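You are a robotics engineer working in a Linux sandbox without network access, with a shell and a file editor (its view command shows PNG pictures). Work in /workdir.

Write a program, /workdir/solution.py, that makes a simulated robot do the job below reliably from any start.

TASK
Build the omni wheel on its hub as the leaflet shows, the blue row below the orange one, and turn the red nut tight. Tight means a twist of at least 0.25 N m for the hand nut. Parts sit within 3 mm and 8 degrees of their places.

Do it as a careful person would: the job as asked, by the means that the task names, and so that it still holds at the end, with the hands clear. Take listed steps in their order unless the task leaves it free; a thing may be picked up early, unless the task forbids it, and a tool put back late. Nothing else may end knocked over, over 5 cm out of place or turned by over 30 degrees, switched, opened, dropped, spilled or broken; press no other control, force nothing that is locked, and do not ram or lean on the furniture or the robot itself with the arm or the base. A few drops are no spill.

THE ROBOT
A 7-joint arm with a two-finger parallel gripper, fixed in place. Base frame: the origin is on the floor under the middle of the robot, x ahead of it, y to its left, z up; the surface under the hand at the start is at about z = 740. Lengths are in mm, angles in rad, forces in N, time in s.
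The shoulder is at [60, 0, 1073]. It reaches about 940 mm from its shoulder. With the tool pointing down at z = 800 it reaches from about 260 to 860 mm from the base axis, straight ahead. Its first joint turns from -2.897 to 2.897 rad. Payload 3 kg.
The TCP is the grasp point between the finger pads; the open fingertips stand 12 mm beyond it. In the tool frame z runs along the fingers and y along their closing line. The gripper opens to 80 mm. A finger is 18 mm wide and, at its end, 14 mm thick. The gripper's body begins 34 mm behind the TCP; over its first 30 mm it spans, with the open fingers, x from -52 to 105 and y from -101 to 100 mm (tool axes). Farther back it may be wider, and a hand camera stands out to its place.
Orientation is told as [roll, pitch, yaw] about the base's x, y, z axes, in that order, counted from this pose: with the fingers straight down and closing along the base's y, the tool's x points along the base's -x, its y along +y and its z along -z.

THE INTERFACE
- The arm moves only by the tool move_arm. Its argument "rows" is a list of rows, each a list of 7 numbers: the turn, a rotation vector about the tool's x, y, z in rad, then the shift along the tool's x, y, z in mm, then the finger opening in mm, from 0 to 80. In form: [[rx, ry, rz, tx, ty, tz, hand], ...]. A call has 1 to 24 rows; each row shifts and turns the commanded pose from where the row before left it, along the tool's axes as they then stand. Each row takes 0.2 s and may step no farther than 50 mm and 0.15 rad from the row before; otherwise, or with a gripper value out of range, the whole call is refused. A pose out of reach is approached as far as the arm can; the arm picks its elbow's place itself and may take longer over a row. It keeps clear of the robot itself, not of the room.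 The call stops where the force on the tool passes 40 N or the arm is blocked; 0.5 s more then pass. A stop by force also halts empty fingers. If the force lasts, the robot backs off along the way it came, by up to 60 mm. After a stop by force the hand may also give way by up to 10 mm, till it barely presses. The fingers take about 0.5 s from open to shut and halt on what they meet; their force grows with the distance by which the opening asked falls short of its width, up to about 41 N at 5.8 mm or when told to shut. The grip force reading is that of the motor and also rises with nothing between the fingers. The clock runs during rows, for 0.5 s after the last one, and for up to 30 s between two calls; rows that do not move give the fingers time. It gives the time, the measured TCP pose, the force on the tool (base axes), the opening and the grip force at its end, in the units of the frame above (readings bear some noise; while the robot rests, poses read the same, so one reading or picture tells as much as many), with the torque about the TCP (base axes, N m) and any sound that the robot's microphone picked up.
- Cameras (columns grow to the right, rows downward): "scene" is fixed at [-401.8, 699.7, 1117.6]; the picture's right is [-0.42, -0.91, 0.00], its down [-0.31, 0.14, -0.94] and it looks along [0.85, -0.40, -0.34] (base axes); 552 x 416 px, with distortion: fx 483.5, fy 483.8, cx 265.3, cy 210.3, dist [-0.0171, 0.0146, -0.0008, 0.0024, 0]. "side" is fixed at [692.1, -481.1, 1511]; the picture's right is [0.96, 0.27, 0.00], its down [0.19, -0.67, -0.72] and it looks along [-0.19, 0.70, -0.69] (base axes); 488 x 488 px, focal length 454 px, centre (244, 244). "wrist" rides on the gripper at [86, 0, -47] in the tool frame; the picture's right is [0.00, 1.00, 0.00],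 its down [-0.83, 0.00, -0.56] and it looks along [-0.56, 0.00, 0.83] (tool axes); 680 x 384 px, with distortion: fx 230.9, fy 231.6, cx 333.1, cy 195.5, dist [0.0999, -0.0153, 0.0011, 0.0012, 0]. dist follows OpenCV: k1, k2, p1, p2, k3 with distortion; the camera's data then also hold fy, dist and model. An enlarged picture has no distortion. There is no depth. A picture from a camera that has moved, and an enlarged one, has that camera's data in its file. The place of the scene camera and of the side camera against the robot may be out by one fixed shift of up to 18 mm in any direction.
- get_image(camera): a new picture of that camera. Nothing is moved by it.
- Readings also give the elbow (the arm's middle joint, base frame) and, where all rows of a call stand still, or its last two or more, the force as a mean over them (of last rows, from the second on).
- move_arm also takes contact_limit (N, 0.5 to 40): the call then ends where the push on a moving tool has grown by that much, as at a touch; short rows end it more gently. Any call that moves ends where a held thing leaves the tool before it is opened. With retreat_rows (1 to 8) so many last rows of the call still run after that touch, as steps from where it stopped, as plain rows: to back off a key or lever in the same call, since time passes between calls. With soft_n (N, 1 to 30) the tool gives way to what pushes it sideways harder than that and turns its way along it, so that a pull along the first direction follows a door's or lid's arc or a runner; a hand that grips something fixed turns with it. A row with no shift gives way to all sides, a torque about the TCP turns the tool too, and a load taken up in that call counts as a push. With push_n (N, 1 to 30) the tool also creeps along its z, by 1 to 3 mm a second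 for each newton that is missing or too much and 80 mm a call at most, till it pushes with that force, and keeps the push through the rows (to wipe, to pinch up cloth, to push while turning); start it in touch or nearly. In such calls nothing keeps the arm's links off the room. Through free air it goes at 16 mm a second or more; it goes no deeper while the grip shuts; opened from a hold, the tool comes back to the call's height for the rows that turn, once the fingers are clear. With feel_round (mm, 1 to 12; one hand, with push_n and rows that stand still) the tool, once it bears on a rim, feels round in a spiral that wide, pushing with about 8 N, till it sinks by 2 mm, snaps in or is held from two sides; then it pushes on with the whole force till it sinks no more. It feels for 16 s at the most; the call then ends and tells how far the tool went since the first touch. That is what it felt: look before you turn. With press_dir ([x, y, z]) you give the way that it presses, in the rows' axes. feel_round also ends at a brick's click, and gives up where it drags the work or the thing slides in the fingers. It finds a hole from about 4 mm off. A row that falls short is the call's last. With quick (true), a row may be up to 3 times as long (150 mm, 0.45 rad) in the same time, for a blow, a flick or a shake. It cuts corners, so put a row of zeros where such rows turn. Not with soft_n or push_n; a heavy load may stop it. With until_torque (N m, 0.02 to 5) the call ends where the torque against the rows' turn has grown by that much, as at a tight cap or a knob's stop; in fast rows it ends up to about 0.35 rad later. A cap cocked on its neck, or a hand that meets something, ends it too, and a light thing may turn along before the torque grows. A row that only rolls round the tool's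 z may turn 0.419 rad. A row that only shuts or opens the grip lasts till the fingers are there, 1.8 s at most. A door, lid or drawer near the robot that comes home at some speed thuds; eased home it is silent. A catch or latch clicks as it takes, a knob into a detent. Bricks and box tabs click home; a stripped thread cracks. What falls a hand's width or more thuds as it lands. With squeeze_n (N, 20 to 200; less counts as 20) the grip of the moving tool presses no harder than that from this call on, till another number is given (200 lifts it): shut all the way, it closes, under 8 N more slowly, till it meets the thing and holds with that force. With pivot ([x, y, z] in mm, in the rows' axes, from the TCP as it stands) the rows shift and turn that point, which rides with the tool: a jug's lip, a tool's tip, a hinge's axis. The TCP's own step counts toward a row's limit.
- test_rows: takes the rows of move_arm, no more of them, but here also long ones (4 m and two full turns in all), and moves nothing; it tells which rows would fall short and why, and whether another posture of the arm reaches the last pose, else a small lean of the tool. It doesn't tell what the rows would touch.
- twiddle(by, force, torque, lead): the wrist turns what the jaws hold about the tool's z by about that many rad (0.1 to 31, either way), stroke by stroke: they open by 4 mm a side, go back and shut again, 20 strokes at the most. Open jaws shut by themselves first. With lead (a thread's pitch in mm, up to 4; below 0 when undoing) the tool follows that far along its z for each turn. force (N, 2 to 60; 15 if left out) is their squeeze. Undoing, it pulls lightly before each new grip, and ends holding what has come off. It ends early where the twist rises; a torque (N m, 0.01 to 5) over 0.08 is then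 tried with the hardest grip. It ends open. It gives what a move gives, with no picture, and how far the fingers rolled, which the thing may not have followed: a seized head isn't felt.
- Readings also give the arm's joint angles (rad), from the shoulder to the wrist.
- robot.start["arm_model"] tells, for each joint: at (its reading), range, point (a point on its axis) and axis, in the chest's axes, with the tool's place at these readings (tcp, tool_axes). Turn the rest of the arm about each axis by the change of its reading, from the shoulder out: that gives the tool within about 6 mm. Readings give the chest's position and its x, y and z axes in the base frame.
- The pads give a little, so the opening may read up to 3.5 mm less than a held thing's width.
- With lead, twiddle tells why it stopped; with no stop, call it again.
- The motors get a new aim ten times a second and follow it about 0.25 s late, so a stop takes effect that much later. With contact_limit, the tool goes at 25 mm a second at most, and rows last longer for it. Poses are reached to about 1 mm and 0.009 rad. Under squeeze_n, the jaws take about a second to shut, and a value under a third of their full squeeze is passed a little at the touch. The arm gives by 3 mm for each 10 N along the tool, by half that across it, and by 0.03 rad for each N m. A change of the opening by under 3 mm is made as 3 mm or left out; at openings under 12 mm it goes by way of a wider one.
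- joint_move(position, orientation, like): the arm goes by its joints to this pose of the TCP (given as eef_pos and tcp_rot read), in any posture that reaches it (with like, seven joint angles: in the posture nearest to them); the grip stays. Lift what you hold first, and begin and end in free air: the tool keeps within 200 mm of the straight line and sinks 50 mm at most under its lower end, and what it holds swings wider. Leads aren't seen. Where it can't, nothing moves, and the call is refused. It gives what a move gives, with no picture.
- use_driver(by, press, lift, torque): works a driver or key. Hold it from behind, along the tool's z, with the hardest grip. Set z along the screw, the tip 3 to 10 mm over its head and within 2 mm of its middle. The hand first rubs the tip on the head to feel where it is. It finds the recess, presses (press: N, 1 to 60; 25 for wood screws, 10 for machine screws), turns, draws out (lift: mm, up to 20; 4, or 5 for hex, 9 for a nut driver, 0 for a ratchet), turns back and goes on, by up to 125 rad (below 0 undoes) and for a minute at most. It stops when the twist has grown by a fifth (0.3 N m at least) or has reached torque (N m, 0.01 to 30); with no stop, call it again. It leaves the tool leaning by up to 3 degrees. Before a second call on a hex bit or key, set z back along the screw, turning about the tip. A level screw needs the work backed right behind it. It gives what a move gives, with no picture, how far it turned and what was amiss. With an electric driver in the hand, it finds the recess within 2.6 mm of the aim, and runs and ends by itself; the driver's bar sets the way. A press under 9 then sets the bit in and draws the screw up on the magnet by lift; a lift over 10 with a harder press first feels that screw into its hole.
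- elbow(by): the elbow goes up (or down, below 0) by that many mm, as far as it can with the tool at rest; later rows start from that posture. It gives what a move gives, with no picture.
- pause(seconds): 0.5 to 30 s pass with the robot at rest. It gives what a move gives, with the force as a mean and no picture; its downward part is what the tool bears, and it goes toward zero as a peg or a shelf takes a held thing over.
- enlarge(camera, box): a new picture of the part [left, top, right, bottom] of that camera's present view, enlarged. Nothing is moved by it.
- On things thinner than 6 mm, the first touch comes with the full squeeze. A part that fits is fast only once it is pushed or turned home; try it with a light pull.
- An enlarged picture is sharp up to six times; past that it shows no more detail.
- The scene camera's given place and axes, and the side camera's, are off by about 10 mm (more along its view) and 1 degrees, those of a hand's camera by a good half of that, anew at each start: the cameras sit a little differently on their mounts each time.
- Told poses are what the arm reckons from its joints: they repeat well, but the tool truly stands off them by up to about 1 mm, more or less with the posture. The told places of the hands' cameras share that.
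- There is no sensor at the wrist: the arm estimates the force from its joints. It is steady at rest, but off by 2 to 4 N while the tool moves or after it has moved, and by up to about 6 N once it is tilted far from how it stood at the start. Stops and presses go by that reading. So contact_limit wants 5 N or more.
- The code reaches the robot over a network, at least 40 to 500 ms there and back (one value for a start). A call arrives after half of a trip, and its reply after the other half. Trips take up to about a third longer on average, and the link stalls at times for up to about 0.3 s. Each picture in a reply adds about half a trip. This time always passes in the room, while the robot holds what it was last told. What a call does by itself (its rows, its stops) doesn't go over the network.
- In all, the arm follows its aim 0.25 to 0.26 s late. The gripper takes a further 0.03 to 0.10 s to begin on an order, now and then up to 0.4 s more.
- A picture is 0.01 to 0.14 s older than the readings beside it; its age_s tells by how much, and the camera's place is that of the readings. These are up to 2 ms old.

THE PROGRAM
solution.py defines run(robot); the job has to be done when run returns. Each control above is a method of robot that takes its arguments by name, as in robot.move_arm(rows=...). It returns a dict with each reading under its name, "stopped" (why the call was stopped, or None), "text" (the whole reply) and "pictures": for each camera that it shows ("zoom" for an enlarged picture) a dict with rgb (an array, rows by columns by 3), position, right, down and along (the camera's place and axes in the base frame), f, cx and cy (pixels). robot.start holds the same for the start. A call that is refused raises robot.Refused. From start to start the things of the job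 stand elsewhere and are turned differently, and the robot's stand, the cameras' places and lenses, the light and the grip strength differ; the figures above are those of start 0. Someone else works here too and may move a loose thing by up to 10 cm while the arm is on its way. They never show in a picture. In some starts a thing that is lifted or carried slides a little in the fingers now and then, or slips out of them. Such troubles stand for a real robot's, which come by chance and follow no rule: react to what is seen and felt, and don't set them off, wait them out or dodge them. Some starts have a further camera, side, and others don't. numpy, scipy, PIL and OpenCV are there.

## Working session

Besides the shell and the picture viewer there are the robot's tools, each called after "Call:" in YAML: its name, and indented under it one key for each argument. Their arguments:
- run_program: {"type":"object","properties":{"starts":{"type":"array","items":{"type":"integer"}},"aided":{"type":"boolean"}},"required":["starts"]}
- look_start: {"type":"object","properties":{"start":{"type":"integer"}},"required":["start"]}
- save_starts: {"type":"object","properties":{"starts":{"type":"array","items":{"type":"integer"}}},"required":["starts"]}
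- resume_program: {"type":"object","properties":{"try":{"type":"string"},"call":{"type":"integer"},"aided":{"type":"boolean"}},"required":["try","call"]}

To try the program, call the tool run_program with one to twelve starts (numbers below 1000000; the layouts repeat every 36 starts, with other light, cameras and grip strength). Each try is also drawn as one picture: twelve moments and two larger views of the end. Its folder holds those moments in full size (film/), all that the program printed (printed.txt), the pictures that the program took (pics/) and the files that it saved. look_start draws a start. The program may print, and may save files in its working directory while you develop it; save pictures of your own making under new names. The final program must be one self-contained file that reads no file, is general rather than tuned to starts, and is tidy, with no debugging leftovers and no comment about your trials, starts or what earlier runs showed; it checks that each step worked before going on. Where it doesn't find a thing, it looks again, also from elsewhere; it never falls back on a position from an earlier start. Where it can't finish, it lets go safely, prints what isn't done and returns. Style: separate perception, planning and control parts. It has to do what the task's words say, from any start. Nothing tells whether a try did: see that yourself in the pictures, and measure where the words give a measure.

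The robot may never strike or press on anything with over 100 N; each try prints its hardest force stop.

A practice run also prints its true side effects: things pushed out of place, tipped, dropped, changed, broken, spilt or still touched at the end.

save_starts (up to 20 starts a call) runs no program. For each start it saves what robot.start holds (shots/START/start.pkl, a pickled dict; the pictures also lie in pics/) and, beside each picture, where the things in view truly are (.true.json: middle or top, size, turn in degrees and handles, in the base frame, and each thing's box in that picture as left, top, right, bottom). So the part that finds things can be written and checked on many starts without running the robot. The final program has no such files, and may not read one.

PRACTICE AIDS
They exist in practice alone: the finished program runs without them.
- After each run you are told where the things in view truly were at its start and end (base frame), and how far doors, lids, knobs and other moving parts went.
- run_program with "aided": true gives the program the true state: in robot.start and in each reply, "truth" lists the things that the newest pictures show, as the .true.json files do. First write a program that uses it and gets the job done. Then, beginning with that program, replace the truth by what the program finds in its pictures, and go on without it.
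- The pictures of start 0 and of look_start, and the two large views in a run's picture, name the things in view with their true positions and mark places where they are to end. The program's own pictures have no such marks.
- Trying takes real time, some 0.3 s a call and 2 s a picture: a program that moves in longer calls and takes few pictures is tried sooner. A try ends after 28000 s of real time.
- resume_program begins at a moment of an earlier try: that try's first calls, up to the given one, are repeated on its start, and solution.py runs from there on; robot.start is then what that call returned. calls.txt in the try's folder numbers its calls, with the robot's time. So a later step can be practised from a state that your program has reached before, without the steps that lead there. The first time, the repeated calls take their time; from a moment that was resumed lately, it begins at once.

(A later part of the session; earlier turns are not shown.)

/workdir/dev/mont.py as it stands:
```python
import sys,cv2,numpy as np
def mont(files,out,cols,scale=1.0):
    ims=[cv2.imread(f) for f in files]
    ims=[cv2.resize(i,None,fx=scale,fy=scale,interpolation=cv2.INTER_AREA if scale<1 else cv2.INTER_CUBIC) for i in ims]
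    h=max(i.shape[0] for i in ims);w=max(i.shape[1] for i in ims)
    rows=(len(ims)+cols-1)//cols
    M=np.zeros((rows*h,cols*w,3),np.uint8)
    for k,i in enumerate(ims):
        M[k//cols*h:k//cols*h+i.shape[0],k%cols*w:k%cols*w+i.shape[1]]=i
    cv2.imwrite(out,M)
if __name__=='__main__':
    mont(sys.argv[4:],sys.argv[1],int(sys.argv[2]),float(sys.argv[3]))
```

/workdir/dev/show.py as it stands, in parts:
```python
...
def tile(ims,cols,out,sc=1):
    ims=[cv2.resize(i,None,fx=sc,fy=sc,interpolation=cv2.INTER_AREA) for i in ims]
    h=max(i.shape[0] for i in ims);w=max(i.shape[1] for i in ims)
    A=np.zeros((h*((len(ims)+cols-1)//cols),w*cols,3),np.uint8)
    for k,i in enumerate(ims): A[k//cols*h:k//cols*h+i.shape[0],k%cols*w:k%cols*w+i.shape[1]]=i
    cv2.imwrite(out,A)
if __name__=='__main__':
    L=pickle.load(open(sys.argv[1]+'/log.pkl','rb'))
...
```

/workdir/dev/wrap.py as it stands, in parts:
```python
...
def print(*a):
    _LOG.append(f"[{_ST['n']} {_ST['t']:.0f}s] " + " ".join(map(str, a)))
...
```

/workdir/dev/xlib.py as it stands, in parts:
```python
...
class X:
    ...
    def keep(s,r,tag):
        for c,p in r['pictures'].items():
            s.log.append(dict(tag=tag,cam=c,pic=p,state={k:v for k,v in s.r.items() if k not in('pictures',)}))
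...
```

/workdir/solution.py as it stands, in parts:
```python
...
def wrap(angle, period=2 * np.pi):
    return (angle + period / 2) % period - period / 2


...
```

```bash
        return [thing for thing in self.scene.loose if thing.shape is shape]

    def search(self, is_done, near):
        """Looks over the table from close by, beginning at near, until is_done says so."""
        for point in [near] + search_points(self.scene, near):
            if is_done():
                break
            try:
                self.observe(point, 270.0, leaning(point, bearing(point), 0.3))
            except Mishap:
                self.back_off()
        return is_done()

    # ---- Picking up and laying down ----

    def pick(self, thing):
        """Looks at the thing twice on the way in, grasps it and lifts it."""
        arm, scene = self.arm, self.scene
        first = next(plan_grasps(scene, thing, arm.aim), None)
        overview = self.observe(thing.pose.p, like=first and thing.pose @ first.hand)
        if thing not in scene.loose or thing.view.picture is not overview.picture:
            raise Mishap("the part isn't where it was")
        for _ in range(3):
            grasp = self.go_to_first(plan_grasps(scene, thing, arm.aim),
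                                     lambda g: (thing.pose @ g.hand).along(z=-APPROACH),
                                     lambda g: g.opening)
            self.measure(thing, [overview, arm.zoom(surround(thing, 10))])
            if np.isfinite(grasp_cost(Room(scene, thing), thing, grasp)):
                break
        else:
            raise Mishap("there is no room for the fingers")
        tool = thing.pose @ grasp.hand
        arm.settle(tool.along(z=-28))
        if arm.feel(tool) > 2.5:
            raise Mishap("the fingers met something")
        arm.fingers(0)
        scene.loose.remove(thing)
        self.grasp, self.held = grasp, Thing(thing.shape, gripped(thing, grasp, arm.pose))
        self.check_grip()
        arm.move(arm.aim.raised(APPROACH), step=12.0)
        self.check_grip()

    def measure(self, thing, views):
        scene = self.scene
        views = [unmasked(view, scene) for view in views]
        found = locate(thing, views)
        if found.quality < 0.5 or np.linalg.norm(found.pose.p - thing.pose.p) > 10:
            raise Mishap("the part has moved")
        vars(thing).update(vars(found))
        if scene.rack and flat_distance(thing.pose.p, scene.rack.pose.p) < 170:
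            rack = locate_rack(scene.rack.pose, [view.without(thing.solids()) for view in views], 3.0)
            scene.rack = rack if rack.quality > 0.4 else scene.rack

    def check_grip(self):
        least = self.grasp.width - 5 if self.grasp.final else 9.0
        if not least < self.arm.gap < self.grasp.width + (1.5 if self.grasp.final else 8):
            raise Mishap(f"the grip isn't right (gap {self.arm.gap:.1f} mm)")

    def look_at_held(self, also=()):
        """Measures where the thing sits in the fingers. Gives the view, which shows also too."""
        self.check_grip()
        points = self.arm.pose.apply(surround(self.held, 4))
        view = self.arm.zoom(np.vstack([points, *also]))
        found = locate_held(self.held, view)
        if found.quality > 0.4:
            self.held = found
        return view

    def release(self, spare):
        """Opens the fingers by a little, and draws them back along the tool."""
        arm = self.arm
        thing = Thing(self.held.shape, arm.pose @ self.held.pose)
        arm.fingers(arm.gap + spare)
        self.held = self.grasp = None
        arm.move(arm.aim.along(z=-APPROACH), step=15.0)
        return thing

    def set_down(self):
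        """Lays the held thing on a free spot, and looks where it has come to lie."""
        arm, scene = self.arm, self.scene
        tool = self.go_to_first(plan_set_downs(scene, self.held, arm.aim),
                                lambda pose: pose.raised(APPROACH))
        self.check_grip()
        arm.move(tool.raised(15), step=15.0)
        arm.feel(tool.raised(0.3), 6.0)
        thing = self.release(12.0)
        self.observe(thing.pose.p)

    def back_off(self):
        """After a mishap: lets go of nothing, but gets the hand up into free air."""
        arm = self.arm
        if self.held and arm.gap < 8:
            self.held = self.grasp = None
        rise = self.scene.table + 130 - arm.aim.p[2]
        if rise > 0:
            clear = arm.aim.raised(25) if self.held else arm.aim.along(z=-25)
            arm.follow([clear, at_ease(clear.raised(max(0, rise - 25)))], 15.0)

    def recover(self):
        """Gets the hand clear and empty, and looks again where the mishap was."""
        place = standing(self.arm.pose, self.scene.table).p
        for _ in range(3):
            try:
                self.back_off()
                if self.held:
                    self.grasp = replace(self.grasp, width=self.arm.gap, final=False)
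                    self.set_down()
                return self.observe(place, 270.0)
            except Mishap as mishap:
                print(f"Trying again: {mishap}.")

    def fetch(self, shape):
        """Gets a thing of this shape into a final grasp, by way of a free spot if need be."""
        scene = self.scene
        for _ in range(4):
            if not self.search(lambda: self.lying(shape), self.last_seen(shape)):
                raise GiveUp("the part can't be found")
            things = sorted(self.lying(shape), key=lambda thing: flat_distance(
                thing.pose.p, scene.hub.pose.p) + 400 * (1 - thing.quality))
            self.pick(next((t for t in things if is_handy(scene, t, self.arm.aim)), things[0]))
            if self.grasp.final:
                return
            self.set_down()
        raise Mishap("the part can't be got into the right grip")

    def last_seen(self, shape):
        return standing(self.arm.pose, self.scene.table).p


def gripped(thing, grasp, tool):
    """The thing in the tool's frame once the jaws have shut, which centres it between them."""
    planned, found = grasp.hand.inv(), tool.inv() @ thing.pose
    return Pose([found.p[0], planned.p[1], found.p[2]], planned.R)


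class Assembly:
    """Puts the parts on the hub."""

    def __init__(self, bench):
        self.bench, self.arm, self.scene = bench, bench.arm, bench.scene
        self.plates = []    # those on the hub, from the lowest up

    def retry(self, step, *arguments, tries=8):
        for _ in range(tries):
            try:
                return step(*arguments)
            except Mishap as mishap:
                print(f"Trying again: {mishap}.")
                self.bench.recover()
        raise GiveUp("it went wrong too often")

    def take_stock(self):
        bench, scene = self.bench, self.scene
        bench.survey()
        for plate in [thing for thing in scene.loose if thing.shape.radius > 50]:
            if plate.range > 300:
                bench.observe(plate.pose.p)
        bench.search(lambda: len(bench.lying(ROLLER)) >= 12 and all(
            bench.lying(shape) for shape in (NUT, *CARRIER.values(), *COVER.values())), scene.hub.pose.p)

    def clear_hub(self):
        """Moves away what the wheel would cover."""
        scene, wheel = self.scene, [finished_wheel(self.scene)]
        for _ in range(8):
            covered = [thing for thing in scene.loose if thing.shape is not CARRIER["blue"]
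                       and flat_distance(thing.pose.p, scene.hub.pose.p) < 200 + thing.shape.radius
                       and next(plan_grasps(scene, thing, self.arm.aim, wheel), None) is None]
            if not covered:
                return
            self.bench.pick(covered[0])
            self.bench.set_down()

    # ---- Plates ----

    def stack_top(self):
        """The pose of the hub at the height where the next part lies."""
        return self.scene.hub.pose.raised(sum(plate.shape.height for plate in self.plates))

    def place_for(self, shape):
        """A plate's pose on the hub. A cover must lie as its carrier does, to pass the rollers."""
        top = self.stack_top()
        yaw = top.yaw - shape.hole_phase
        if shape in COVER.values():
            yaw += 0.8 * wrap(self.plates[-1].pose.yaw - yaw, SECTOR)
        return Pose.level(*top.p, yaw)

    def hover(self, place):
        """Brings the held part just over the hub's top. Gives its pose on the hub and that height."""
        bench = self.bench
        bench.look_at_held()
        rise = self.scene.hub.pose.p[2] + SHAFT_LENGTH + 6 - place.p[2]
        place = bench.go_to_first(plan_threadings(self.scene, place, bench.held, self.arm.aim),
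                                  lambda pose: (pose @ bench.held.pose.inv()).raised(rise + 14))
        bench.look_at_held()
        self.arm.settle((place @ bench.held.pose.inv()).raised(rise))
        return place

    def mount_plate(self, shape):
        bench, arm = self.bench, self.arm
        bench.fetch(shape)
        place = self.hover(self.place_for(shape))
        for turn in (0.0, 0.025, -0.025, 0.05, -0.05):
            tool = lowest_over_hub(self.scene, place.turned("z", turn).raised(-0.5) @ bench.held.pose.inv())
            if turn:
                arm.move(standing(tool, arm.pose.p[2] + 4))
            if arm.feel(tool) < 2.0:
                break
            bench.check_grip()
        else:
            arm.move(standing(arm.aim, self.scene.hub.pose.p[2] + SHAFT_LENGTH + 35), step=10.0)
            raise Mishap("the plate doesn't go down the hub")
        bench.check_grip()
        bench.release(9.0)
        plate = Thing(shape, place)
        self.scene.mounted.append(plate)
        self.check_plate(plate)
        self.plates.append(plate)

    def check_plate(self, plate):
        """Measures the plate on the hub, and whether it lies all the way down."""
        arm, scene = self.arm, self.scene
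        views = [arm.zoom(surround(plate, 5))]
        self.bench.go_and_face(plate.pose.p, 200.0)
        views.append(arm.zoom(surround(plate, 5)))
        views = [view.without(scene.hub.solids()[:2]) for view in views]
        start = search_pose(plate.shape, plate.pose, views[1], (0, 0, 24, 0, 0, 0.06), 1.5)
        found = fit_pose(plate.shape, plate.pose, views, (2, 2, 10, 0.03, 0.03, 0.1), start=start)
        if found.quality < 0.4 or abs(found.pose.p[2] - plate.pose.p[2]) > 2.0:
            raise GiveUp("the plate doesn't lie in its place")
        plate.pose = Pose.level(*found.pose.p, found.pose.yaw)

    # ---- Rollers ----

    def remeasure(self, carrier, view, hiding):
        """Follows the carrier, which has some play on the hub."""
        rollers = [thing for thing in self.scene.mounted if thing.shape is ROLLER]
        view = view.without(self.scene.hub.solids()[:2] + solids_of(rollers[len(self.plates) // 2 * 6:] + hiding))
        found = fit_pose(carrier.shape, carrier.pose, [view], (1, 1, 0.5, 0.002, 0.002, 0.04))
        if found.quality > 0.4:
            carrier.pose = found.pose

    def mount_roller(self, slot):
        bench, arm, scene, carrier = self.bench, self.arm, self.scene, self.plates[-1]
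        bench.fetch(ROLLER)
        bench.look_at_held()

        def seated(turn):
            return roller_seat(carrier, slot) @ turn @ bench.held.pose.inv()

        turn = bench.go_to_first(plan_seatings(scene, roller_seat(carrier, slot), bench.held, arm.aim),
                                 lambda turn: seated(turn).raised(40))
        arm.settle(seated(turn).raised(18))
        view = bench.look_at_held([surround(Thing(ROLLER, roller_seat(carrier, slot)), 22)])
        self.remeasure(carrier, view, [Thing(ROLLER, view.tool @ bench.held.pose)])
        arm.settle(seated(turn).raised(14))
        arm.feel(seated(turn).raised(-0.5), 6.0)
        bench.check_grip()
        bench.release(8.0)
        roller = Thing(ROLLER, roller_seat(carrier, slot))
        view = arm.zoom(surround(roller, 22))
        self.remeasure(carrier, view, [roller])
        roller.pose = roller_seat(carrier, slot)
        found = locate(roller, [view])
        if not self.is_seated(found, roller.pose):
            raise GiveUp("the roller isn't in its slots")
        scene.mounted.append(roller)

    @staticmethod
    def is_seated(found, seat):
        off = seat.inv() @ found.pose
        return found.quality > 0.4 and np.linalg.norm(off.p) < 2.5 and abs(off.R[0, 0]) > np.cos(4.5 * DEG)

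    def mount_row(self):
        for slot in range(6):
            self.retry(self.mount_roller, slot)

    # ---- The nut ----

    def mount_nut(self):
        bench, arm = self.bench, self.arm
        bench.fetch(NUT)
        top = self.scene.hub.pose.p[2] + SHAFT_LENGTH
        place = self.hover(self.stack_top())
        tool = standing(place, top - 6) @ bench.held.pose.inv()
        arm.feel(tool, 6.0)
        print("nut", (arm.pose @ bench.held.pose).p - self.scene.hub.pose.p)
        for _ in range(4):
            text = arm.twiddle(by=31, force=20, torque=0.5, lead=THREAD_PITCH)
            print(text, (arm.pose @ bench.held.pose).p - self.scene.hub.pose.p)
            arm.zoom(arm.pose.apply(surround(bench.held, 10)))
            if "twist" in text or "tight" in text:
                break
        bench.release(10.0)

    def steps(self):
        def plate(shape):
            return lambda: self.retry(self.mount_plate, shape)

        return [("finding the parts", self.take_stock),
                ("making room round the hub", lambda: self.retry(self.clear_hub)),
                ("the blue carrier", plate(CARRIER["blue"])),
                ("the blue row's rollers", self.mount_row),
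                ("the blue cover", plate(COVER["blue"])),
                ("the orange carrier", plate(CARRIER["orange"])),
                ("the orange row's rollers", self.mount_row),
                ("the orange cover", plate(COVER["orange"])),
                ("the red nut", lambda: self.retry(self.mount_nut))]


def run(robot):
    bench = Bench(Arm(robot))
    steps = Assembly(bench).steps()
    for done, (name, step) in enumerate(steps):
        try:
            step()
        except (GiveUp, Mishap, robot.Refused) as reason:
            print(f"Stopped at {name}: {reason}.")
            print("Not done: " + ", ".join(name for name, _ in steps[done:]) + ".")
            break
    else:
        print("The wheel is built and its nut is tight.")
    bench.back_off()
E
python - <<'E'
p='/workdir/dev/src/1_model.py';s=open(p).read()
s=s.replace("import dataclass, field","import dataclass, field, replace")
open(p,'w').write(s)
p='/workdir/dev/src/2_perception.py';s=open(p).read()
a=s.index('def calibrate(');b=s.index('def table_colour')
s=s[:a]+'''def solve_mount(camera, sightings):
    """Sets the camera's error so that the sightings of one plate agree. Gives the plate's pose."""
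    sets = []
    for thing in sightings:
        match = match_edges(thing.shape, thing.pose, thing.view, 0.6)
        good = np.abs(match.misses(thing.pose)) < max(0.45, match.pixel)
        sets.append((thing.view.told, match.points[good], match.normals[good] @ thing.view.frame.R))

    def unpack(x):
        return Pose(x[:3], from_rotvec(x[3:6])), Pose(x[6:9], rot("z", x[9]) @ from_rotvec([*x[10:], 0]))

    def misses(x):
        error, pose = unpack(x)
        seen = [(((told @ error).inv() @ pose).apply(points) * normals).sum(1)
                * np.sqrt(10 / len(points)) / 0.3 for told, points, normals in sets]
        return np.concatenate(seen + [x[:3] / 10, x[3:6] / 0.02, x[10:] / 0.001])

    first = sightings[0].pose
    result = least_squares(misses, np.r_[np.zeros(6), first.p, first.yaw, 0, 0], x_scale="jac")
    camera.error, pose = unpack(result.x)
    return pose


def calibrate(camera, closeups):
    """Finds the mount's error from pairs of a rough plate and a close view of it. Gives the plate."""
    if len(closeups) < 4:
        return None
    colour, spread = closeups[0][0].shape.shade, (15, 15, 15, 0.02, 0.02, 0.2)
    fits = {CARRIER[colour]: [], COVER[colour]: []}
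    for (rough, view), shape in itertools.product(closeups, fits):
        turns = np.round((closeups[0][0].pose.yaw - rough.pose.yaw) / SECTOR)
        guess = rough.pose.turned("z", turns * SECTOR)
        start = search_pose(shape, guess, view, (9, 9, 18, 0, 0, 0.1), 3.0)
        fits[shape].append(fit_pose(shape, guess, [view], spread, (4, 2.5, 1.2, 0.6), start))
    slotted = np.mean([has_slots(thing) for thing in fits[CARRIER[colour]]]) > 0.5
    sightings = [thing for thing in fits[(CARRIER if slotted else COVER)[colour]] if thing.quality > 0.5]
    if len(sightings) < 4:
        return None
    pose = solve_mount(camera, sightings)
    for thing in sightings:
        thing.view.refresh()
    found = fit_pose(sightings[0].shape, pose, [thing.view for thing in sightings], on_table(), (1.2, 0.6))
    return found if found.quality > 0.4 else None


'''+s[b:]
open(p,'w').write(s)
E
cat > dev/wrap.py <<'E'


# ---- development wrapper ----
import pickle as _pk, traceback as _tb, time as _tm
np.set_printoptions(linewidth=200, suppress=True, precision=1)
_LOG, _REC, _ST = [], [], dict(n=0, t=0.0)
_print = print
def print(*a):
    _LOG.append(f"[{_ST['n']} {_ST['t']:.0f}s] " + " ".join(map(str, a)))
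def _f(t):
    if t is None: return "None"
    return f"{_name(t.shape)} {t.pose.p} yaw {t.pose.yaw/DEG:.1f} tilt {t.pose.tilt/DEG:.1f} q {t.quality:.2f}"
def _name(s):
    for n, x in (("roller", ROLLER), ("heldroller", HELD_ROLLER), ("nut", NUT), ("hub", HUB), ("base", HUB_BASE), ("rack", RACK)):
        if s is x: return n
    return s.shade + ("Carrier" if s.height > 10 else "Cover")
class _Spy:
    def __init__(s, robot):
        s._r, s.start, s.Refused = robot, robot.start, robot.Refused
        for p in s.start["pictures"].values(): p["n"] = 0
    def __getattr__(s, name):
        def call(**k):
            try: r = getattr(s._r, name)(**k)
            except s.Refused as e:
                _REC.append((name, k, str(e))); print("REFUSED", name, e); raise
            _ST["n"] += 1; _ST["t"] = r.get("t", _ST["t"])
            for p in r.get("pictures", {}).values(): p["n"] = _ST["n"]
            _REC.append((name, k, {a: ({c: {x: y for x, y in p.items() if x != "rgb"} for c, p in b.items()} if a == "pictures" else b) for a, b in r.items()}))
            if r.get("stopped"): print("  stop:", r["stopped"][:90], r["eef_pos"], r["ft_force"], r["finger_gap"])
            if name == "test_rows" and "short" in r["text"]: print("  test:", r["text"][:130])
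            if "sound" in r: print("  sound:", r["sound"])
            return r
        return call
def _spy(owner, name, fmt):
    old = owner[name] if isinstance(owner, dict) else getattr(owner, name)
    def new(*a, **k):
        r = old(*a, **k)
        m = fmt(r, *a, **k)
        if m: print(m)
        return r
    if isinstance(owner, dict): owner[name] = new
    else: setattr(owner, name, new)
_G = globals()
_spy(_G, "calibrate", lambda r, c, u: f"calib {len(u)} {_f(r)} err {c.error.p} {1000*to_rotvec(c.error.R)} colour {c.table_colour}")
_spy(_G, "find_leaflet", lambda r, *a: f"leaflet {r and r.corners[:3].ravel()}")
_spy(_G, "locate_hub", lambda r, b, v: f"{_f(r)} | {_f(b)}")
_spy(_G, "spot_rack", lambda r, *a: _f(r))
_spy(_G, "locate_held", lambda r, h, v: f"  held {r.pose.p} moved {r.pose.p-h.pose.p} turn {to_rotvec(r.pose.R@h.pose.R.T)/DEG} q {r.quality:.2f}")
_spy(Bench, "measure", lambda r, s, t, v: f" measured {_f(t)}")
_spy(Bench, "pick", lambda r, s, t: f" picked final={s.grasp.final} gap {s.arm.gap} open {s.grasp.opening:.0f} tilt {s.arm.pose.tilt/DEG:.0f} hand {s.grasp.hand.p} yaw {s.grasp.hand.yaw/DEG:.0f}")
_spy(Bench, "release", lambda r, s, sp: f" released {_f(r)}")
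_spy(Assembly, "take_stock", lambda r, s: "stock " + "; ".join(f"{_name(t.shape)} {t.pose.p.round()} {t.quality:.2f}" for t in s.scene.loose))
_spy(Assembly, "check_plate", lambda r, s, p: f"PLATE {_f(p)} dz {p.pose.p[2]-s.stack_top().p[2]:.1f}")
_spy(Assembly, "remeasure", lambda r, s, c, v, h: f"  carrier {c.pose.p} {c.pose.yaw/DEG:.2f}")
_is = Assembly.is_seated
def _is2(found, seat):
    off = seat.inv() @ found.pose; ok = _is(found, seat)
    print(f"SEAT {ok} off {off.p} axle {off.R[1:,0]/DEG} q {found.quality:.2f}"); return ok
Assembly.is_seated = staticmethod(_is2)
_run = run
def run(robot):
    t0 = _tm.process_time()
    try: _run(_Spy(robot))
    except Exception: print(_tb.format_exc())
    print(f"cpu {_tm.process_time()-t0:.0f}")
    if not hasattr(robot, "replay"):
        open("log.txt", "w").write("\n".join(_LOG) + "\n")
        _pk.dump(({a: b for a, b in robot.start.items()}, _REC), open("rec.pkl", "wb"))
        _print("\n".join(l[-300:] for l in _LOG if "Trying" in l or "Stopped" in l or "Trace" in l or "built" in l)[-500:])
E
cat > dev/build.sh <<'E'
#!/bin/sh
cd /workdir
if [ "$1" = final ]; then cat dev/src/*.py > solution.py; else cat dev/src/*.py dev/wrap.py > solution.py; fi
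python -m pyflakes solution.py 2>/dev/null; python -c "import ast;ast.parse(open('solution.py').read())"
E
chmod +x dev/build.sh; dev/build.sh; python - <<'E'
import time
t=time.time();exec(open('/workdir/solution.py').read())
P=Posture.behind(Pose.level(506.2,308.2,803,0.787)@Pose(R=FINGERS_DOWN));_print(P.stretch,P.bend,P.twist,P.spine[-1],len(grasps_of(ROLLER)),time.time()-t,len(HAND_SKIN),len(finger_skin(30)))
E
```

```text
458.6405072564207 0.4502369933014414 -0.6028698660407752 [ 235.6  121.3 1320.3] 17600 1.3430769443511963 1032 576
```

Call:
run_program:
  starts: [0]

```text
start 0: the program ran to its end; ended at 453 s after 272 calls; force stops 0; side effects: none; picture: runs/011_start0/film.png
truly, at the start (base frame, mm): slotted carrier middle [269.0, 333.0, 747.0], turned 56.0 degrees; wheel roller middle [589.0, 236.0, 751.0], turned 103.0 degrees; wheel roller middle [366.0, 241.0, 751.0], turned -105.0 degrees; wheel roller middle [602.0, 150.0, 755.0], turned -132.0 degrees; wheel roller middle [614.0, 421.0, 751.0], turned -173.0 degrees; wheel roller middle [899.0, 87.0, 751.0], turned -8.0 degrees; wheel roller middle [438.0, 225.0, 751.0], turned -134.0 degrees; plain cover middle [181.0, 559.0, 744.0], turned -69.0 degrees; slotted carrier middle [398.0, 482.0, 747.0], turned -46.0 degrees; wheel roller middle [372.0, 173.0, 751.0], turned -138.0 degrees; wheel roller middle [515.0, 26.0, 751.0], turned -65.0 degrees; wheel roller middle [632.0, -81.0, 751.0], turned 163.0 degrees; wheel roller middle [490.0, 83.0, 751.0], turned 33.0 degrees; wheel roller middle [808.0, 233.0, 751.0], turned 147.0 degrees; wheel roller middle [854.0, 13.0, 751.0], turned -89.0 degrees; plain cover middle [384.0, 723.0, 744.0], turned 144.0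 degrees
truly, at the end (base frame, mm): slotted carrier middle [506.0, 308.0, 781.0], turned 14.0 degrees; wheel roller middle [487.0, 246.0, 785.0], turned 164.0 degrees; wheel roller middle [523.0, 371.0, 785.0], turned -16.0 degrees; wheel roller middle [602.0, 150.0, 755.0], turned -132.0 degrees; wheel roller middle [461.0, 355.0, 785.0], turned -136.0 degrees; wheel roller middle [899.0, 87.0, 751.0], turned -8.0 degrees; wheel roller middle [568.0, 324.0, 785.0], turned -76.0 degrees; plain cover middle [506.0, 308.0, 795.0], turned -106.0 degrees; slotted carrier middle [398.0, 482.0, 747.0], turned -46.0 degrees; wheel roller middle [442.0, 293.0, 785.0], turned -77.0 degrees; wheel roller middle [515.0, 26.0, 751.0], turned -65.0 degrees; wheel roller middle [632.0, -81.0, 751.0], turned 163.0 degrees; wheel roller middle [551.0, 261.0, 785.0], turned 43.0 degrees; wheel roller middle [808.0, 233.0, 751.0], turned 147.0 degrees; wheel roller middle [854.0, 13.0, 751.0], turned -89.0 degrees; plain cover middle [384.0, 723.0, 744.0], turned 144.0 degrees
```

```bash
cd /workdir; cut -c1-260 runs/011_start0/log.txt
```

```text
cut: runs/011_start0/log.txt: No such file or directory
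```

```bash
cd /workdir; ls runs/011_start0 | head; cat runs/011_start0/printed.txt | head; ls runs/011_start0/pics | wc -l; tail -3 runs/011_start0/calls.txt
```

```text
calls.txt
film
film.png
pics
printed.txt
solution.py
146
270 450.4 s test_rows
271 451.8 s move_arm
272 452.2 s enlarge
```

```bash
cd /workdir; sed -i 's/if not hasattr(robot, "replay"):/if "REPLAY" not in _G:/' dev/wrap.py; ls runs/011_start0/pics/*.png | tail -8; python dev/mont.py dev/m.png 3 0.8 $(ls runs/011_start0/pics/*.png | tail -9)
```

```text
runs/011_start0/pics/277_zoom.png
runs/011_start0/pics/282_zoom.png
runs/011_start0/pics/285_wrist.png
runs/011_start0/pics/288_zoom.png
runs/011_start0/pics/295_zoom.png
runs/011_start0/pics/298_zoom.png
runs/011_start0/pics/304_zoom.png
runs/011_start0/pics/308_zoom.png
```

View /workdir/dev/m.png

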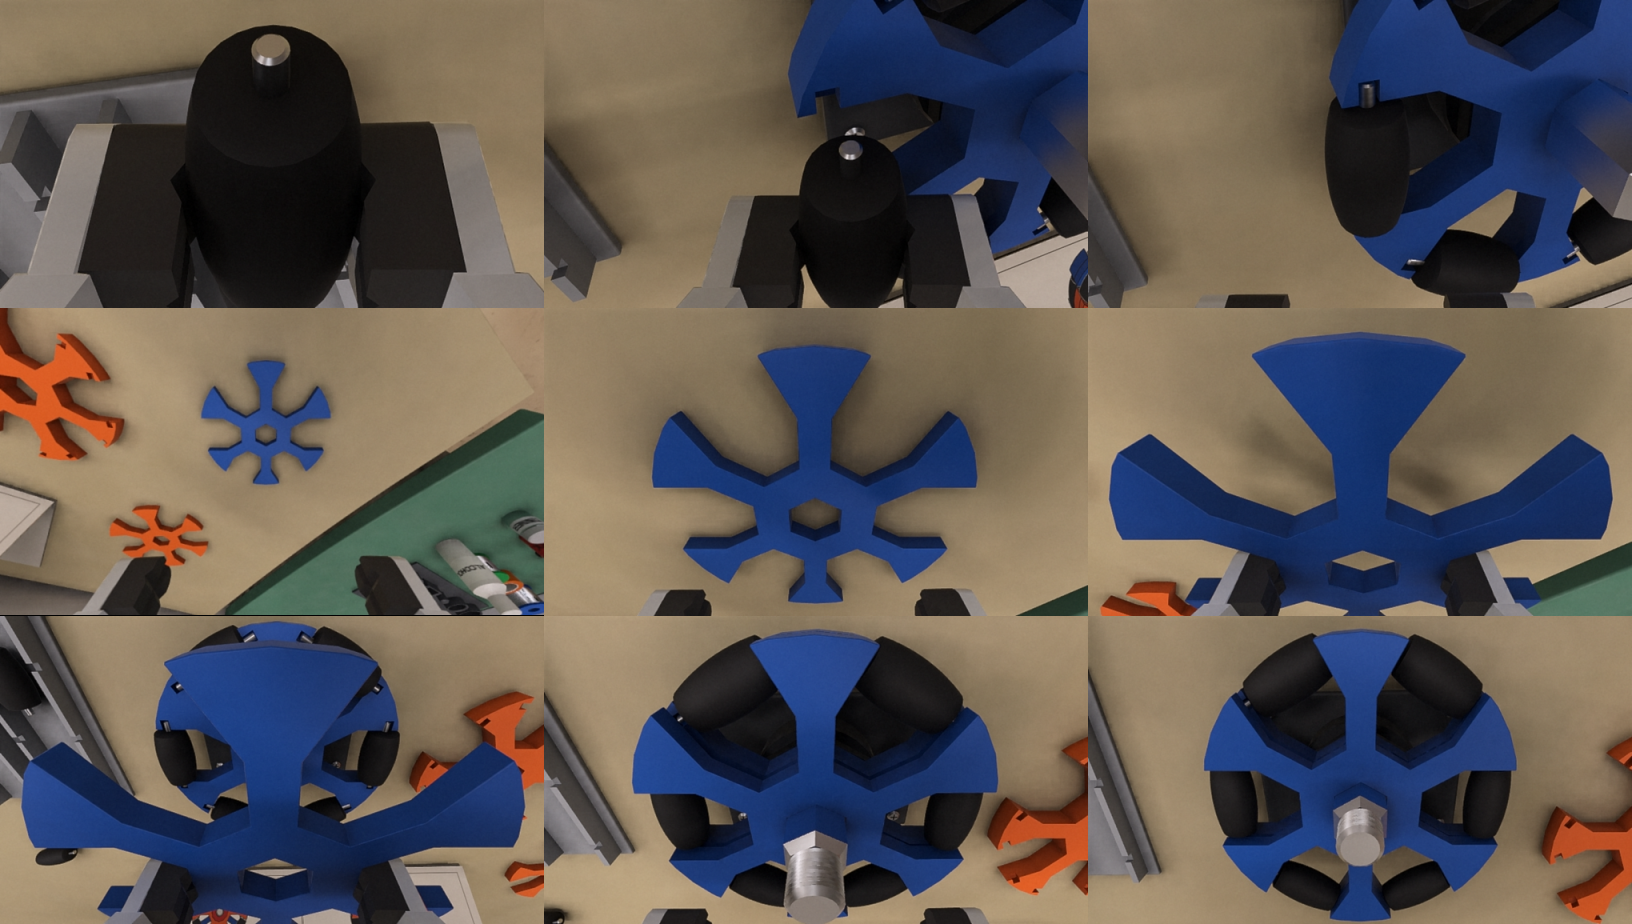

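```bash
cd /workdir; ls runs/011_start0/film; python dev/mont.py dev/m.png 2 1.4 runs/011_start0/pics/304_zoom.png runs/011_start0/pics/308_zoom.png
```

```text
00_0s.png
01_21s.png
02_42s.png
03_67s.png
04_108s.png
05_153s.png
06_189s.png
07_235s.png
08_280s.png
09_329s.png
10_406s.png
11_453s.png
```

View /workdir/dev/m.png

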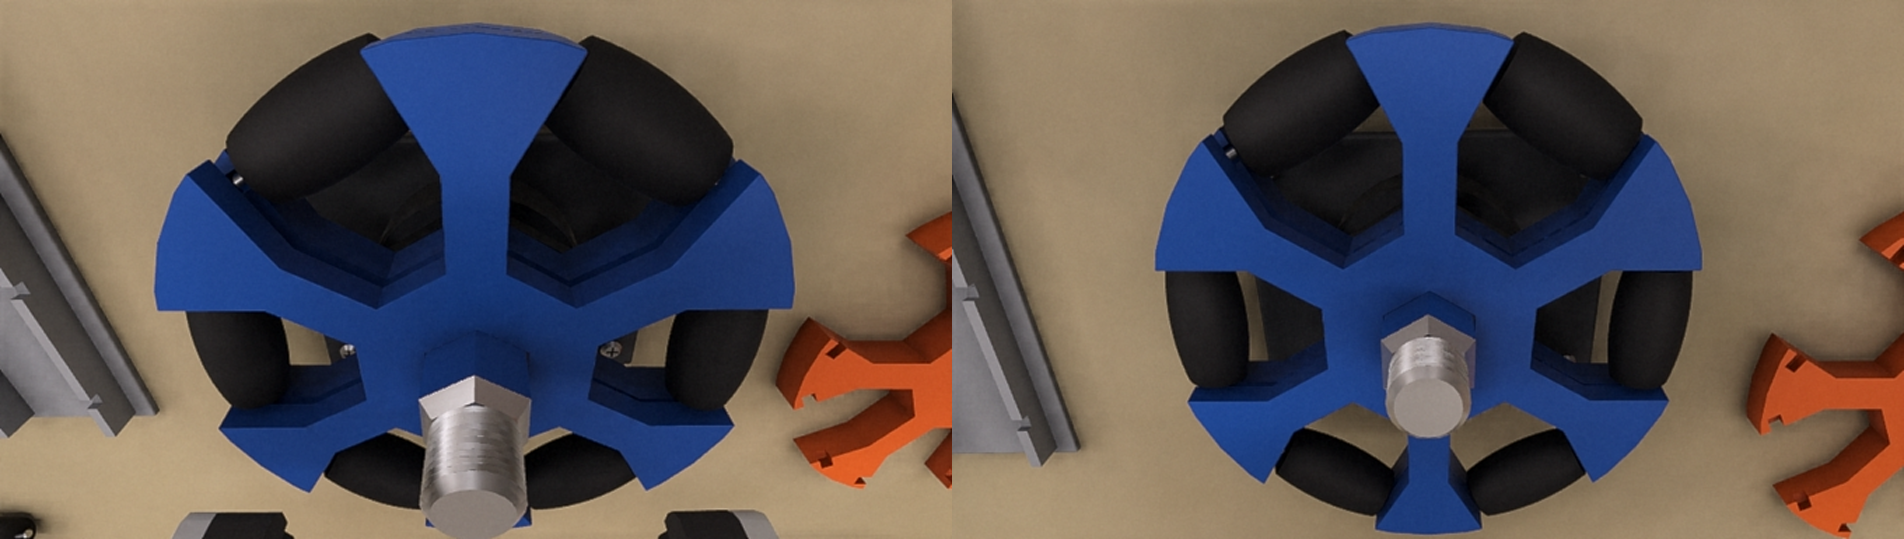

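```bash
cd /workdir; dev/build.sh; cat > dev/rp.py <<'E'
"""helpers: load a run's record, replay it offline"""
import pickle,glob,cv2,numpy as np,sys,os
def load(run):
    start,rec=pickle.load(open(run+'/rec.pkl','rb'))
    files=[f for f in sorted(glob.glob(run+'/pics/*.png'),key=lambda f:int(os.path.basename(f).split('_')[0])) if not os.path.basename(f).startswith('000_')]
    it=iter(files);pics={}
    for name,k,r in rec:
        if isinstance(r,dict):
            for c,p in r.get('pictures',{}).items():
                p['file']=next(it);pics[p['n']]=p
    return start,rec,pics
def rgb(p):
    if 'rgb' not in p: p['rgb']=cv2.imread(p['file'])[...,::-1].copy()
    return p
class Stop(BaseException): pass
class Fake:
    class Refused(Exception): pass
    def __init__(s,run,until=1e9,loose=False):
        s.start,s.rec,s.pics=load(run);s.i=0;s.until=until;s.loose=loose
    def __getattr__(s,name):
        def call(**k):
            if s.i>=min(len(s.rec),s.until): raise Stop()
            n,kk,r=s.rec[s.i];s.i+=1
            if n!=name: print('DIVERGED at',s.i,n,name);raise Stop()
            if isinstance(r,str): raise s.Refused(r)
            for p in r.get('pictures',{}).values(): rgb(p)
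            return r
        return call
def program(run=None):
    G={'REPLAY':1,'__name__':'__main__'}
    src=open(run+'/solution.py').read() if run else ''.join(open(f).read() for f in sorted(glob.glob('/workdir/dev/src/*.py')))+open('/workdir/dev/wrap.py').read()
    exec(compile(src,'sol','exec'),G);return G
def replay(run,until=1e9,G=None):
    """returns (G, bench, assembly) as they stand after call number until"""
    G=G or program(run);keep={}
    old=G['Assembly'].__init__
    def init(s,b): old(s,b);keep['a']=s
    G['Assembly'].__init__=init
    f=Fake(run,until)
    try: G['run'](f)
    except Stop: pass
    G['FAKE']=f
    return G,keep['a'].bench,keep['a']
def draw(G,view,things,im=None,col=(0,255,0)):
    im=view.picture['rgb'][...,::-1].copy() if im is None else im
    for t in things:
        _,px,*_=G['trace'](t.shape,t.pose,view)
        for u in px: cv2.circle(im,tuple(int(v) for v in (u*16).round()),14,col,-1,cv2.LINE_AA,4)
    return im
if __name__=='__main__':
    # rp.py run cols scale n1 n2 ... | a-b : montage of the pictures by call number
    sys.path.insert(0,'/workdir/dev');from show import tile
    _,_,pics=load(sys.argv[1]);ims=[]
    for a in sys.argv[4:]:
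        lo,hi=(map(int,a.split('-')) if '-' in a else (int(a),)*2)
        for n in sorted(pics):
            if lo<=n<=hi:
                im=cv2.imread(pics[n]['file']);cv2.putText(im,str(n),(5,24),0,.9,(0,255,0),2);ims.append(im)
    tile(ims,int(sys.argv[2]),'/workdir/dev/m.png',float(sys.argv[3]))
E
```

```text
(no output)
```

Call:
run_program:
  starts: [0]

```text
start 0: the program ran to its end; ended at 900 s after 572 calls; force stops 0; side effects: none; picture: runs/012_start0/film.png
truly, at the start (base frame, mm): slotted carrier middle [269.0, 333.0, 747.0], turned 56.0 degrees; wheel roller middle [589.0, 236.0, 751.0], turned 103.0 degrees; wheel roller middle [366.0, 241.0, 751.0], turned -105.0 degrees; wheel roller middle [602.0, 150.0, 755.0], turned -132.0 degrees; wheel roller middle [614.0, 421.0, 751.0], turned -173.0 degrees; wheel roller middle [899.0, 87.0, 751.0], turned -8.0 degrees; wheel roller middle [438.0, 225.0, 751.0], turned -134.0 degrees; plain cover middle [181.0, 559.0, 744.0], turned -69.0 degrees; slotted carrier middle [398.0, 482.0, 747.0], turned -46.0 degrees; wheel roller middle [372.0, 173.0, 751.0], turned -138.0 degrees; wheel roller middle [515.0, 26.0, 751.0], turned -65.0 degrees; wheel roller middle [632.0, -81.0, 751.0], turned 163.0 degrees; wheel roller middle [490.0, 83.0, 751.0], turned 33.0 degrees; wheel roller middle [808.0, 233.0, 751.0], turned 147.0 degrees; wheel roller middle [854.0, 13.0, 751.0], turned -89.0 degrees; plain cover middle [384.0, 723.0, 744.0], turned 144.0 degrees
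truly, at the end (base frame, mm): slotted carrier middle [506.0, 308.0, 781.0], turned 16.0 degrees; wheel roller middle [552.0, 263.0, 785.0], turned 46.0 degrees; wheel roller middle [521.0, 371.0, 785.0], turned -14.0 degrees; wheel roller middle [602.0, 150.0, 755.0], turned -132.0 degrees; wheel roller middle [459.0, 353.0, 785.0], turned 46.0 degrees; wheel roller middle [899.0, 87.0, 751.0], turned -8.0 degrees; wheel roller middle [568.0, 326.0, 785.0], turned -74.0 degrees; plain cover middle [506.0, 308.0, 792.0], turned -104.0 degrees; slotted carrier middle [288.0, 326.0, 747.0], turned -45.0 degrees; wheel roller middle [443.0, 290.0, 785.0], turned -74.0 degrees; wheel roller middle [515.0, 26.0, 751.0], turned -65.0 degrees; wheel roller middle [632.0, -81.0, 751.0], turned 163.0 degrees; wheel roller middle [490.0, 245.0, 785.0], turned -14.0 degrees; wheel roller middle [808.0, 233.0, 751.0], turned 147.0 degrees; wheel roller middle [854.0, 13.0, 751.0], turned -89.0 degrees; plain cover middle [384.0, 723.0, 744.0], turned 144.0 degrees
down the hub.
[334 550s] Trying again: the plate doesn't go down the hub.
[371 604s] Trying again: the plate doesn't go down the hub.
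[409 660s] Trying again: the plate doesn't go down the hub.
[447 716s] Trying again: the plate doesn't go down the hub.
[485 772s] Trying again: the plate doesn't go down the hub.
[522 827s] Trying again: the plate doesn't go down the hub.
[560 883s] Trying again: the plate doesn't go down the hub.
[572 900s] Stopped at the orange carrier: it went wrong too often.
```

```bash
cd /workdir; awk '{split($1,a,"[");if(a[2]<300)print}' runs/012_start0/log.txt | cut -c1-200; sed -n '/^\[2 /,$p' runs/012_start0/log.txt | grep stock | cut -c1-700;  tail -1 runs/012_start0/log.txt; python dev/rp.py runs/012_start0 4 0.6 272-298
```

```text
[8 14s] leaflet [ 786.4  290.2  740.   455.7  632.5  740.   901.5  401.4 1010. ]
[28 46s] calib 5 blueCover [181.  559.6 741.2] yaw 51.4 tilt 0.0 q 0.84 err [ 1.3 -2.6 14. ] [9.5 1.8 0.8] colour [179. 156. 123.]
[28 46s] leaflet [ 476.8  620.5  741.2  788.   315.1  741.2  582.4  728.2 1011.2]
[28 46s] rack [660.7 116.6 741.6] yaw 45.0 tilt 0.0 q 0.74
[33 62s] hub [506.  307.8 774.9] yaw 15.2 tilt 0.0 q 1.00 | base [504.1 308.8 741.2] yaw 40.6 tilt 0.0 q 0.96
[36 67s] hub [505.6 307.6 775.3] yaw 15.2 tilt 0.1 q 0.67 | base [504.1 308.8 741.2] yaw 40.6 tilt 0.0 q 0.96
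[42 83s] stock roller [438. 224. 749.] 0.97; roller [616. 422. 750.] 0.96; roller [591. 235. 748.] 0.91; orangeCarrier [398. 482. 741.] 0.80; roller [366. 240. 751.] 0.98; blueCarrier [269. 331. 741.]
[48 117s]  measured roller [437.7 224.7 753.2] yaw 46.3 tilt 1.5 q 0.72
[52 124s]  picked final=True gap 20.0 open 34 tilt 1 hand [0. 0. 6.] yaw 180
[56 130s]   stop: stopped in row 4: the force on the tool changed by as much as was asked; the commanded pos [468.0, 165.9, 759.2] [-0.4, 0.1, 0.4] 20.0
[58 133s]  released roller [467.6 165.5 753. ] yaw 44.7 tilt 0.2 q 0.00
[67 162s]  measured roller [613.9 420.5 753. ] yaw 7.1 tilt 1.2 q 0.80
[71 169s]  picked final=False gap 21.2 open 37 tilt 2 hand [-3.9 -0.7  6. ] yaw -170
[76 180s]   stop: stopped in row 4: the force on the tool changed by as much as was asked; the commanded pos [651.5, 326.6, 757.7] [-0.6, 1.3, 0.9] 20.9
[78 183s]  released roller [647.5 325.9 752.6] yaw 179.8 tilt 0.3 q 0.00
[87 200s]  measured roller [588.8 235.6 753. ] yaw 103.6 tilt 1.4 q 0.78
[91 208s]  picked final=True gap 20.0 open 34 tilt 1 hand [0. 0. 6.] yaw 180
[97 217s]  released roller [728.2 264.8 753. ] yaw 90.2 tilt 0.1 q 0.00
[106 228s]  measured blueCarrier [269.2 333.  742.1] yaw 56.1 tilt 0.0 q 0.88
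[110 235s]  picked final=True gap 57.4 open 74 tilt 0 hand [ 0.  0. 16.] yaw -90
[111 235s]   held [ 0.2 -0.  16.1] moved [-0.3 -0.  -0.4] turn [-0.1  0.  -0.9] q 0.79
[114 239s]   held [ 0.2 -0.1 16.2] moved [ 0.  -0.1  0.1] turn [0.  0.1 0.2] q 0.81
[118 248s]  released blueCarrier [505.9 308.  790. ] yaw 15.2 tilt 0.1 q 0.00
[122 250s] PLATE blueCarrier [506.1 307.1 775.9] yaw 15.4 tilt 0.0 q 0.00 dz 0.5
[128 257s]  measured roller [467.7 165.6 753.2] yaw 44.9 tilt 1.5 q 0.74
[132 265s]  picked final=True gap 20.0 open 34 tilt 1 hand [0. 0. 6.] yaw 180
[133 265s]   held [0.6 0.  5.5] moved [ 0.7  0.  -0.3] turn [ 0.  -1.4  0. ] q 1.00
[137 270s]   held [0.4 0.  5.7] moved [-0.2 -0.   0.1] turn [-0.  -0.  -0.1] q 1.00
[137 270s]   carrier [506.1 307.  776.1] 15.30
[142 279s]  released roller [569.5 324.4 786.1] yaw 105.2 tilt 17.1 q 0.00
[143 279s]   carrier [505.5 307.  776. ] 15.12
[143 279s] SEAT True off [0.4 0.2 0.4] axle [-0.1  0.2] q 0.78
[149 286s]  measured roller [365.8 240.6 752.7] yaw 74.9 tilt 0.6 q 0.87
[153 293s]  picked final=True gap 20.0 open 34 tilt 10 hand [-1.   0.   5.9] yaw 180
[154 293s]   held [ 0.8 -0.   5.6] moved [ 0.7 -0.  -0.3] turn [ 0.  -0.3  0. ] q 1.00
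[159 301s]   held [ 0.8 -0.   5.6] moved [ 0.1  0.  -0. ] turn [ 0.   0.2 -0.1] q 0.93
[159 301s]   carrier [506.3 307.4 776.1] 15.03
[163 308s]  released roller [523.  370.5 786.2] yaw 165.1 tilt 20.0 q 0.00
[164 308s]   carrier [506.  306.7 776.1] 15.23
[164 308s] SEAT True off [0.9 0.2 0.7] axle [ 0.3 -2. ] q 0.69
[170 314s]  measured roller [646.8 326.1 753.1] yaw 2.0 tilt 1.7 q 0.77
[174 321s]  picked final=True gap 20.0 open 34 tilt 2 hand [0. 0. 6.] yaw -0
[175 321s]   held [0.7 0.  6.2] moved [1.1 0.  0.1] turn [ 0.  -0.8  0.2] q 0.89
[179 327s]   held [1.  0.  5.9] moved [ 0.3 -0.  -0.3] turn [-0.  -0.2 -0. ] q 0.92
[179 327s]   carrier [505.7 307.3 776.4] 15.20
[184 335s]  released roller [459.3 353.8 786.8] yaw 45.1 tilt 16.8 q 0.00
[185 335s]   carrier [506.2 307.6 776.2] 16.10
[185 335s] SEAT True off [0.1 0.1 0. ] axle [-1.2  1.4] q 0.72
[192 347s]  measured roller [372.2 172.4 752.7] yaw 42.5 tilt 1.4 q 0.62
[196 354s]  picked final=True gap 20.0 open 34 tilt 2 hand [0. 0. 6.] yaw 180
[197 354s]   held [ 0.9 -0.   5.4] moved [ 0.5 -0.  -0.4] turn [-0.  -1.2  0.4] q 0.92
[201 360s]   held [ 1.  -0.   5.3] moved [ 0.1  0.  -0.1] turn [ 0.  -0.1 -0.1] q 0.98
[201 360s]   carrier [505.6 307.2 776.1] 16.13
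[205 367s]  released roller [443.  289.3 786.7] yaw 106.3 tilt 17.0 q 0.00
[206 367s]   carrier [506.  307.8 776.2] 15.26
[206 367s] SEAT True off [-0.9  0.1 -0.9] axle [ 1.  -1.6] q 0.73
[212 375s]  measured roller [489.5  83.2 753. ] yaw 33.4 tilt 1.4 q 0.80
[216 382s]  picked final=True gap 20.0 open 34 tilt 2 hand [0. 0. 6.] yaw 180
[217 382s]   held [ 1.6 -0.   5.6] moved [ 0.7 -0.  -0.4] turn [ 0.  -1.1 -0.1] q 0.92
[221 388s]   held [ 1.6 -0.   5.7] moved [-0. -0.  0.] turn [-0.   0.1 -0. ] q 0.94
[221 388s]   carrier [506.1 307.7 776.3] 15.26
[224 392s]   stop: stopped in row 4: the force on the tool changed by as much as was asked; the commanded pos [491.4, 239.9, 795.8] [0.1, 0.4, 0.7] 20.0
[226 396s]  released roller [490.2 241.9 790.4] yaw -14.6 tilt 17.0 q 0.00
[227 396s]   carrier [505.6 307.5 775.9] 16.21
[227 396s] SEAT True off [ 0.7  0.7 -0.5] axle [-0.5  2.1] q 0.71
[233 405s]  measured roller [727.9 264.3 753.1] yaw 90.2 tilt 1.6 q 0.73
[237 412s]  picked final=True gap 20.0 open 34 tilt 1 hand [0. 0. 6.] yaw 180
[238 412s]   held [0.2 0.  5.6] moved [ 0.7  0.  -0.1] turn [ 0.  -1.4  0.1] q 0.97
[242 417s]   held [ 0.2 -0.   5.7] moved [-0. -0.  0.] turn [ 0.   0.2 -0. ] q 0.98
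[242 417s]   carrier [505.7 307.3 776. ] 16.16
[245 422s]   stop: stopped in row 4: the force on the tool changed by as much as was asked; the commanded pos [556.3, 260.3, 795.4] [1.5, 0.7, 0.2] 20.0
[247 425s]  released roller [555.  261.3 790. ] yaw 45.9 tilt 16.9 q 0.00
[248 425s]   carrier [505.7 307.  775.9] 16.28
[248 425s] SEAT True off [ 0.3  0.5 -0.3] axle [-0.1  0.5] q 0.76
[254 434s]  measured blueCover [181.2 559.1 741.8] yaw 51.3 tilt 0.1 q 0.86
[258 441s]  picked final=True gap 56.8 open 74 tilt 0 hand [ 0.   0.  14.5] yaw -150
[259 441s]   held [ 0.1 -0.1 13.5] moved [ 0.2 -0.1 -0.2] turn [ 0.3 -0.2 -0.1] q 0.73
[262 446s]   held [-0.  -0.2 13.5] moved [-0.1 -0.1 -0. ] turn [ 0.1  0.1 -0.1] q 0.67
[267 455s]  released blueCover [505.6 306.9 793.2] yaw 16.2 tilt 0.2 q 0.00
[271 457s] PLATE blueCover [505.6 307.1 789.5] yaw 17.0 tilt 0.0 q 0.00 dz 0.5
[277 464s]  measured orangeCarrier [397.9 481.4 742.1] yaw 44.3 tilt 0.1 q 0.78
[282 473s]  picked final=True gap 57.4 open 74 tilt 0 hand [ 0.  0. 16.] yaw -150
[283 473s]   held [ 0.5 -0.1 15.9] moved [ 0.1 -0.1 -0.3] turn [-0.  -0.  -0.2] q 0.63
[286 476s]   held [ 0.5 -0.1 15.9] moved [ 0. -0.  0.] turn [-0.   0.1 -0. ] q 0.70
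[288 481s]   stop: stopped in row 11: the force on the tool changed by as much as was asked; the commanded po [505.6, 308.0, 815.2] [-0.8, -1.2, 0.5] 57.4
[290 484s]   stop: stopped in row 3: the force on the tool changed by as much as was asked; the commanded pos [505.5, 307.8, 815.2] [1.4, 0.6, -0.6] 57.4
[292 487s]   stop: stopped in row 3: the force on the tool changed by as much as was asked; the commanded pos [505.4, 308.1, 815.1] [-0.3, 0.8, -0.9] 57.4
[294 490s]   stop: stopped in row 3: the force on the tool changed by as much as was asked; the commanded pos [505.5, 307.6, 815.4] [1.4, -0.7, 0.9] 57.4
[296 493s]   stop: stopped in row 3: the force on the tool changed by as much as was asked; the commanded pos [505.9, 308.0, 815.4] [-0.2, -0.6, 0.4] 57.4
[297 495s] Trying again: the plate doesn't go down the hub.
[572 900s] cpu 113
```

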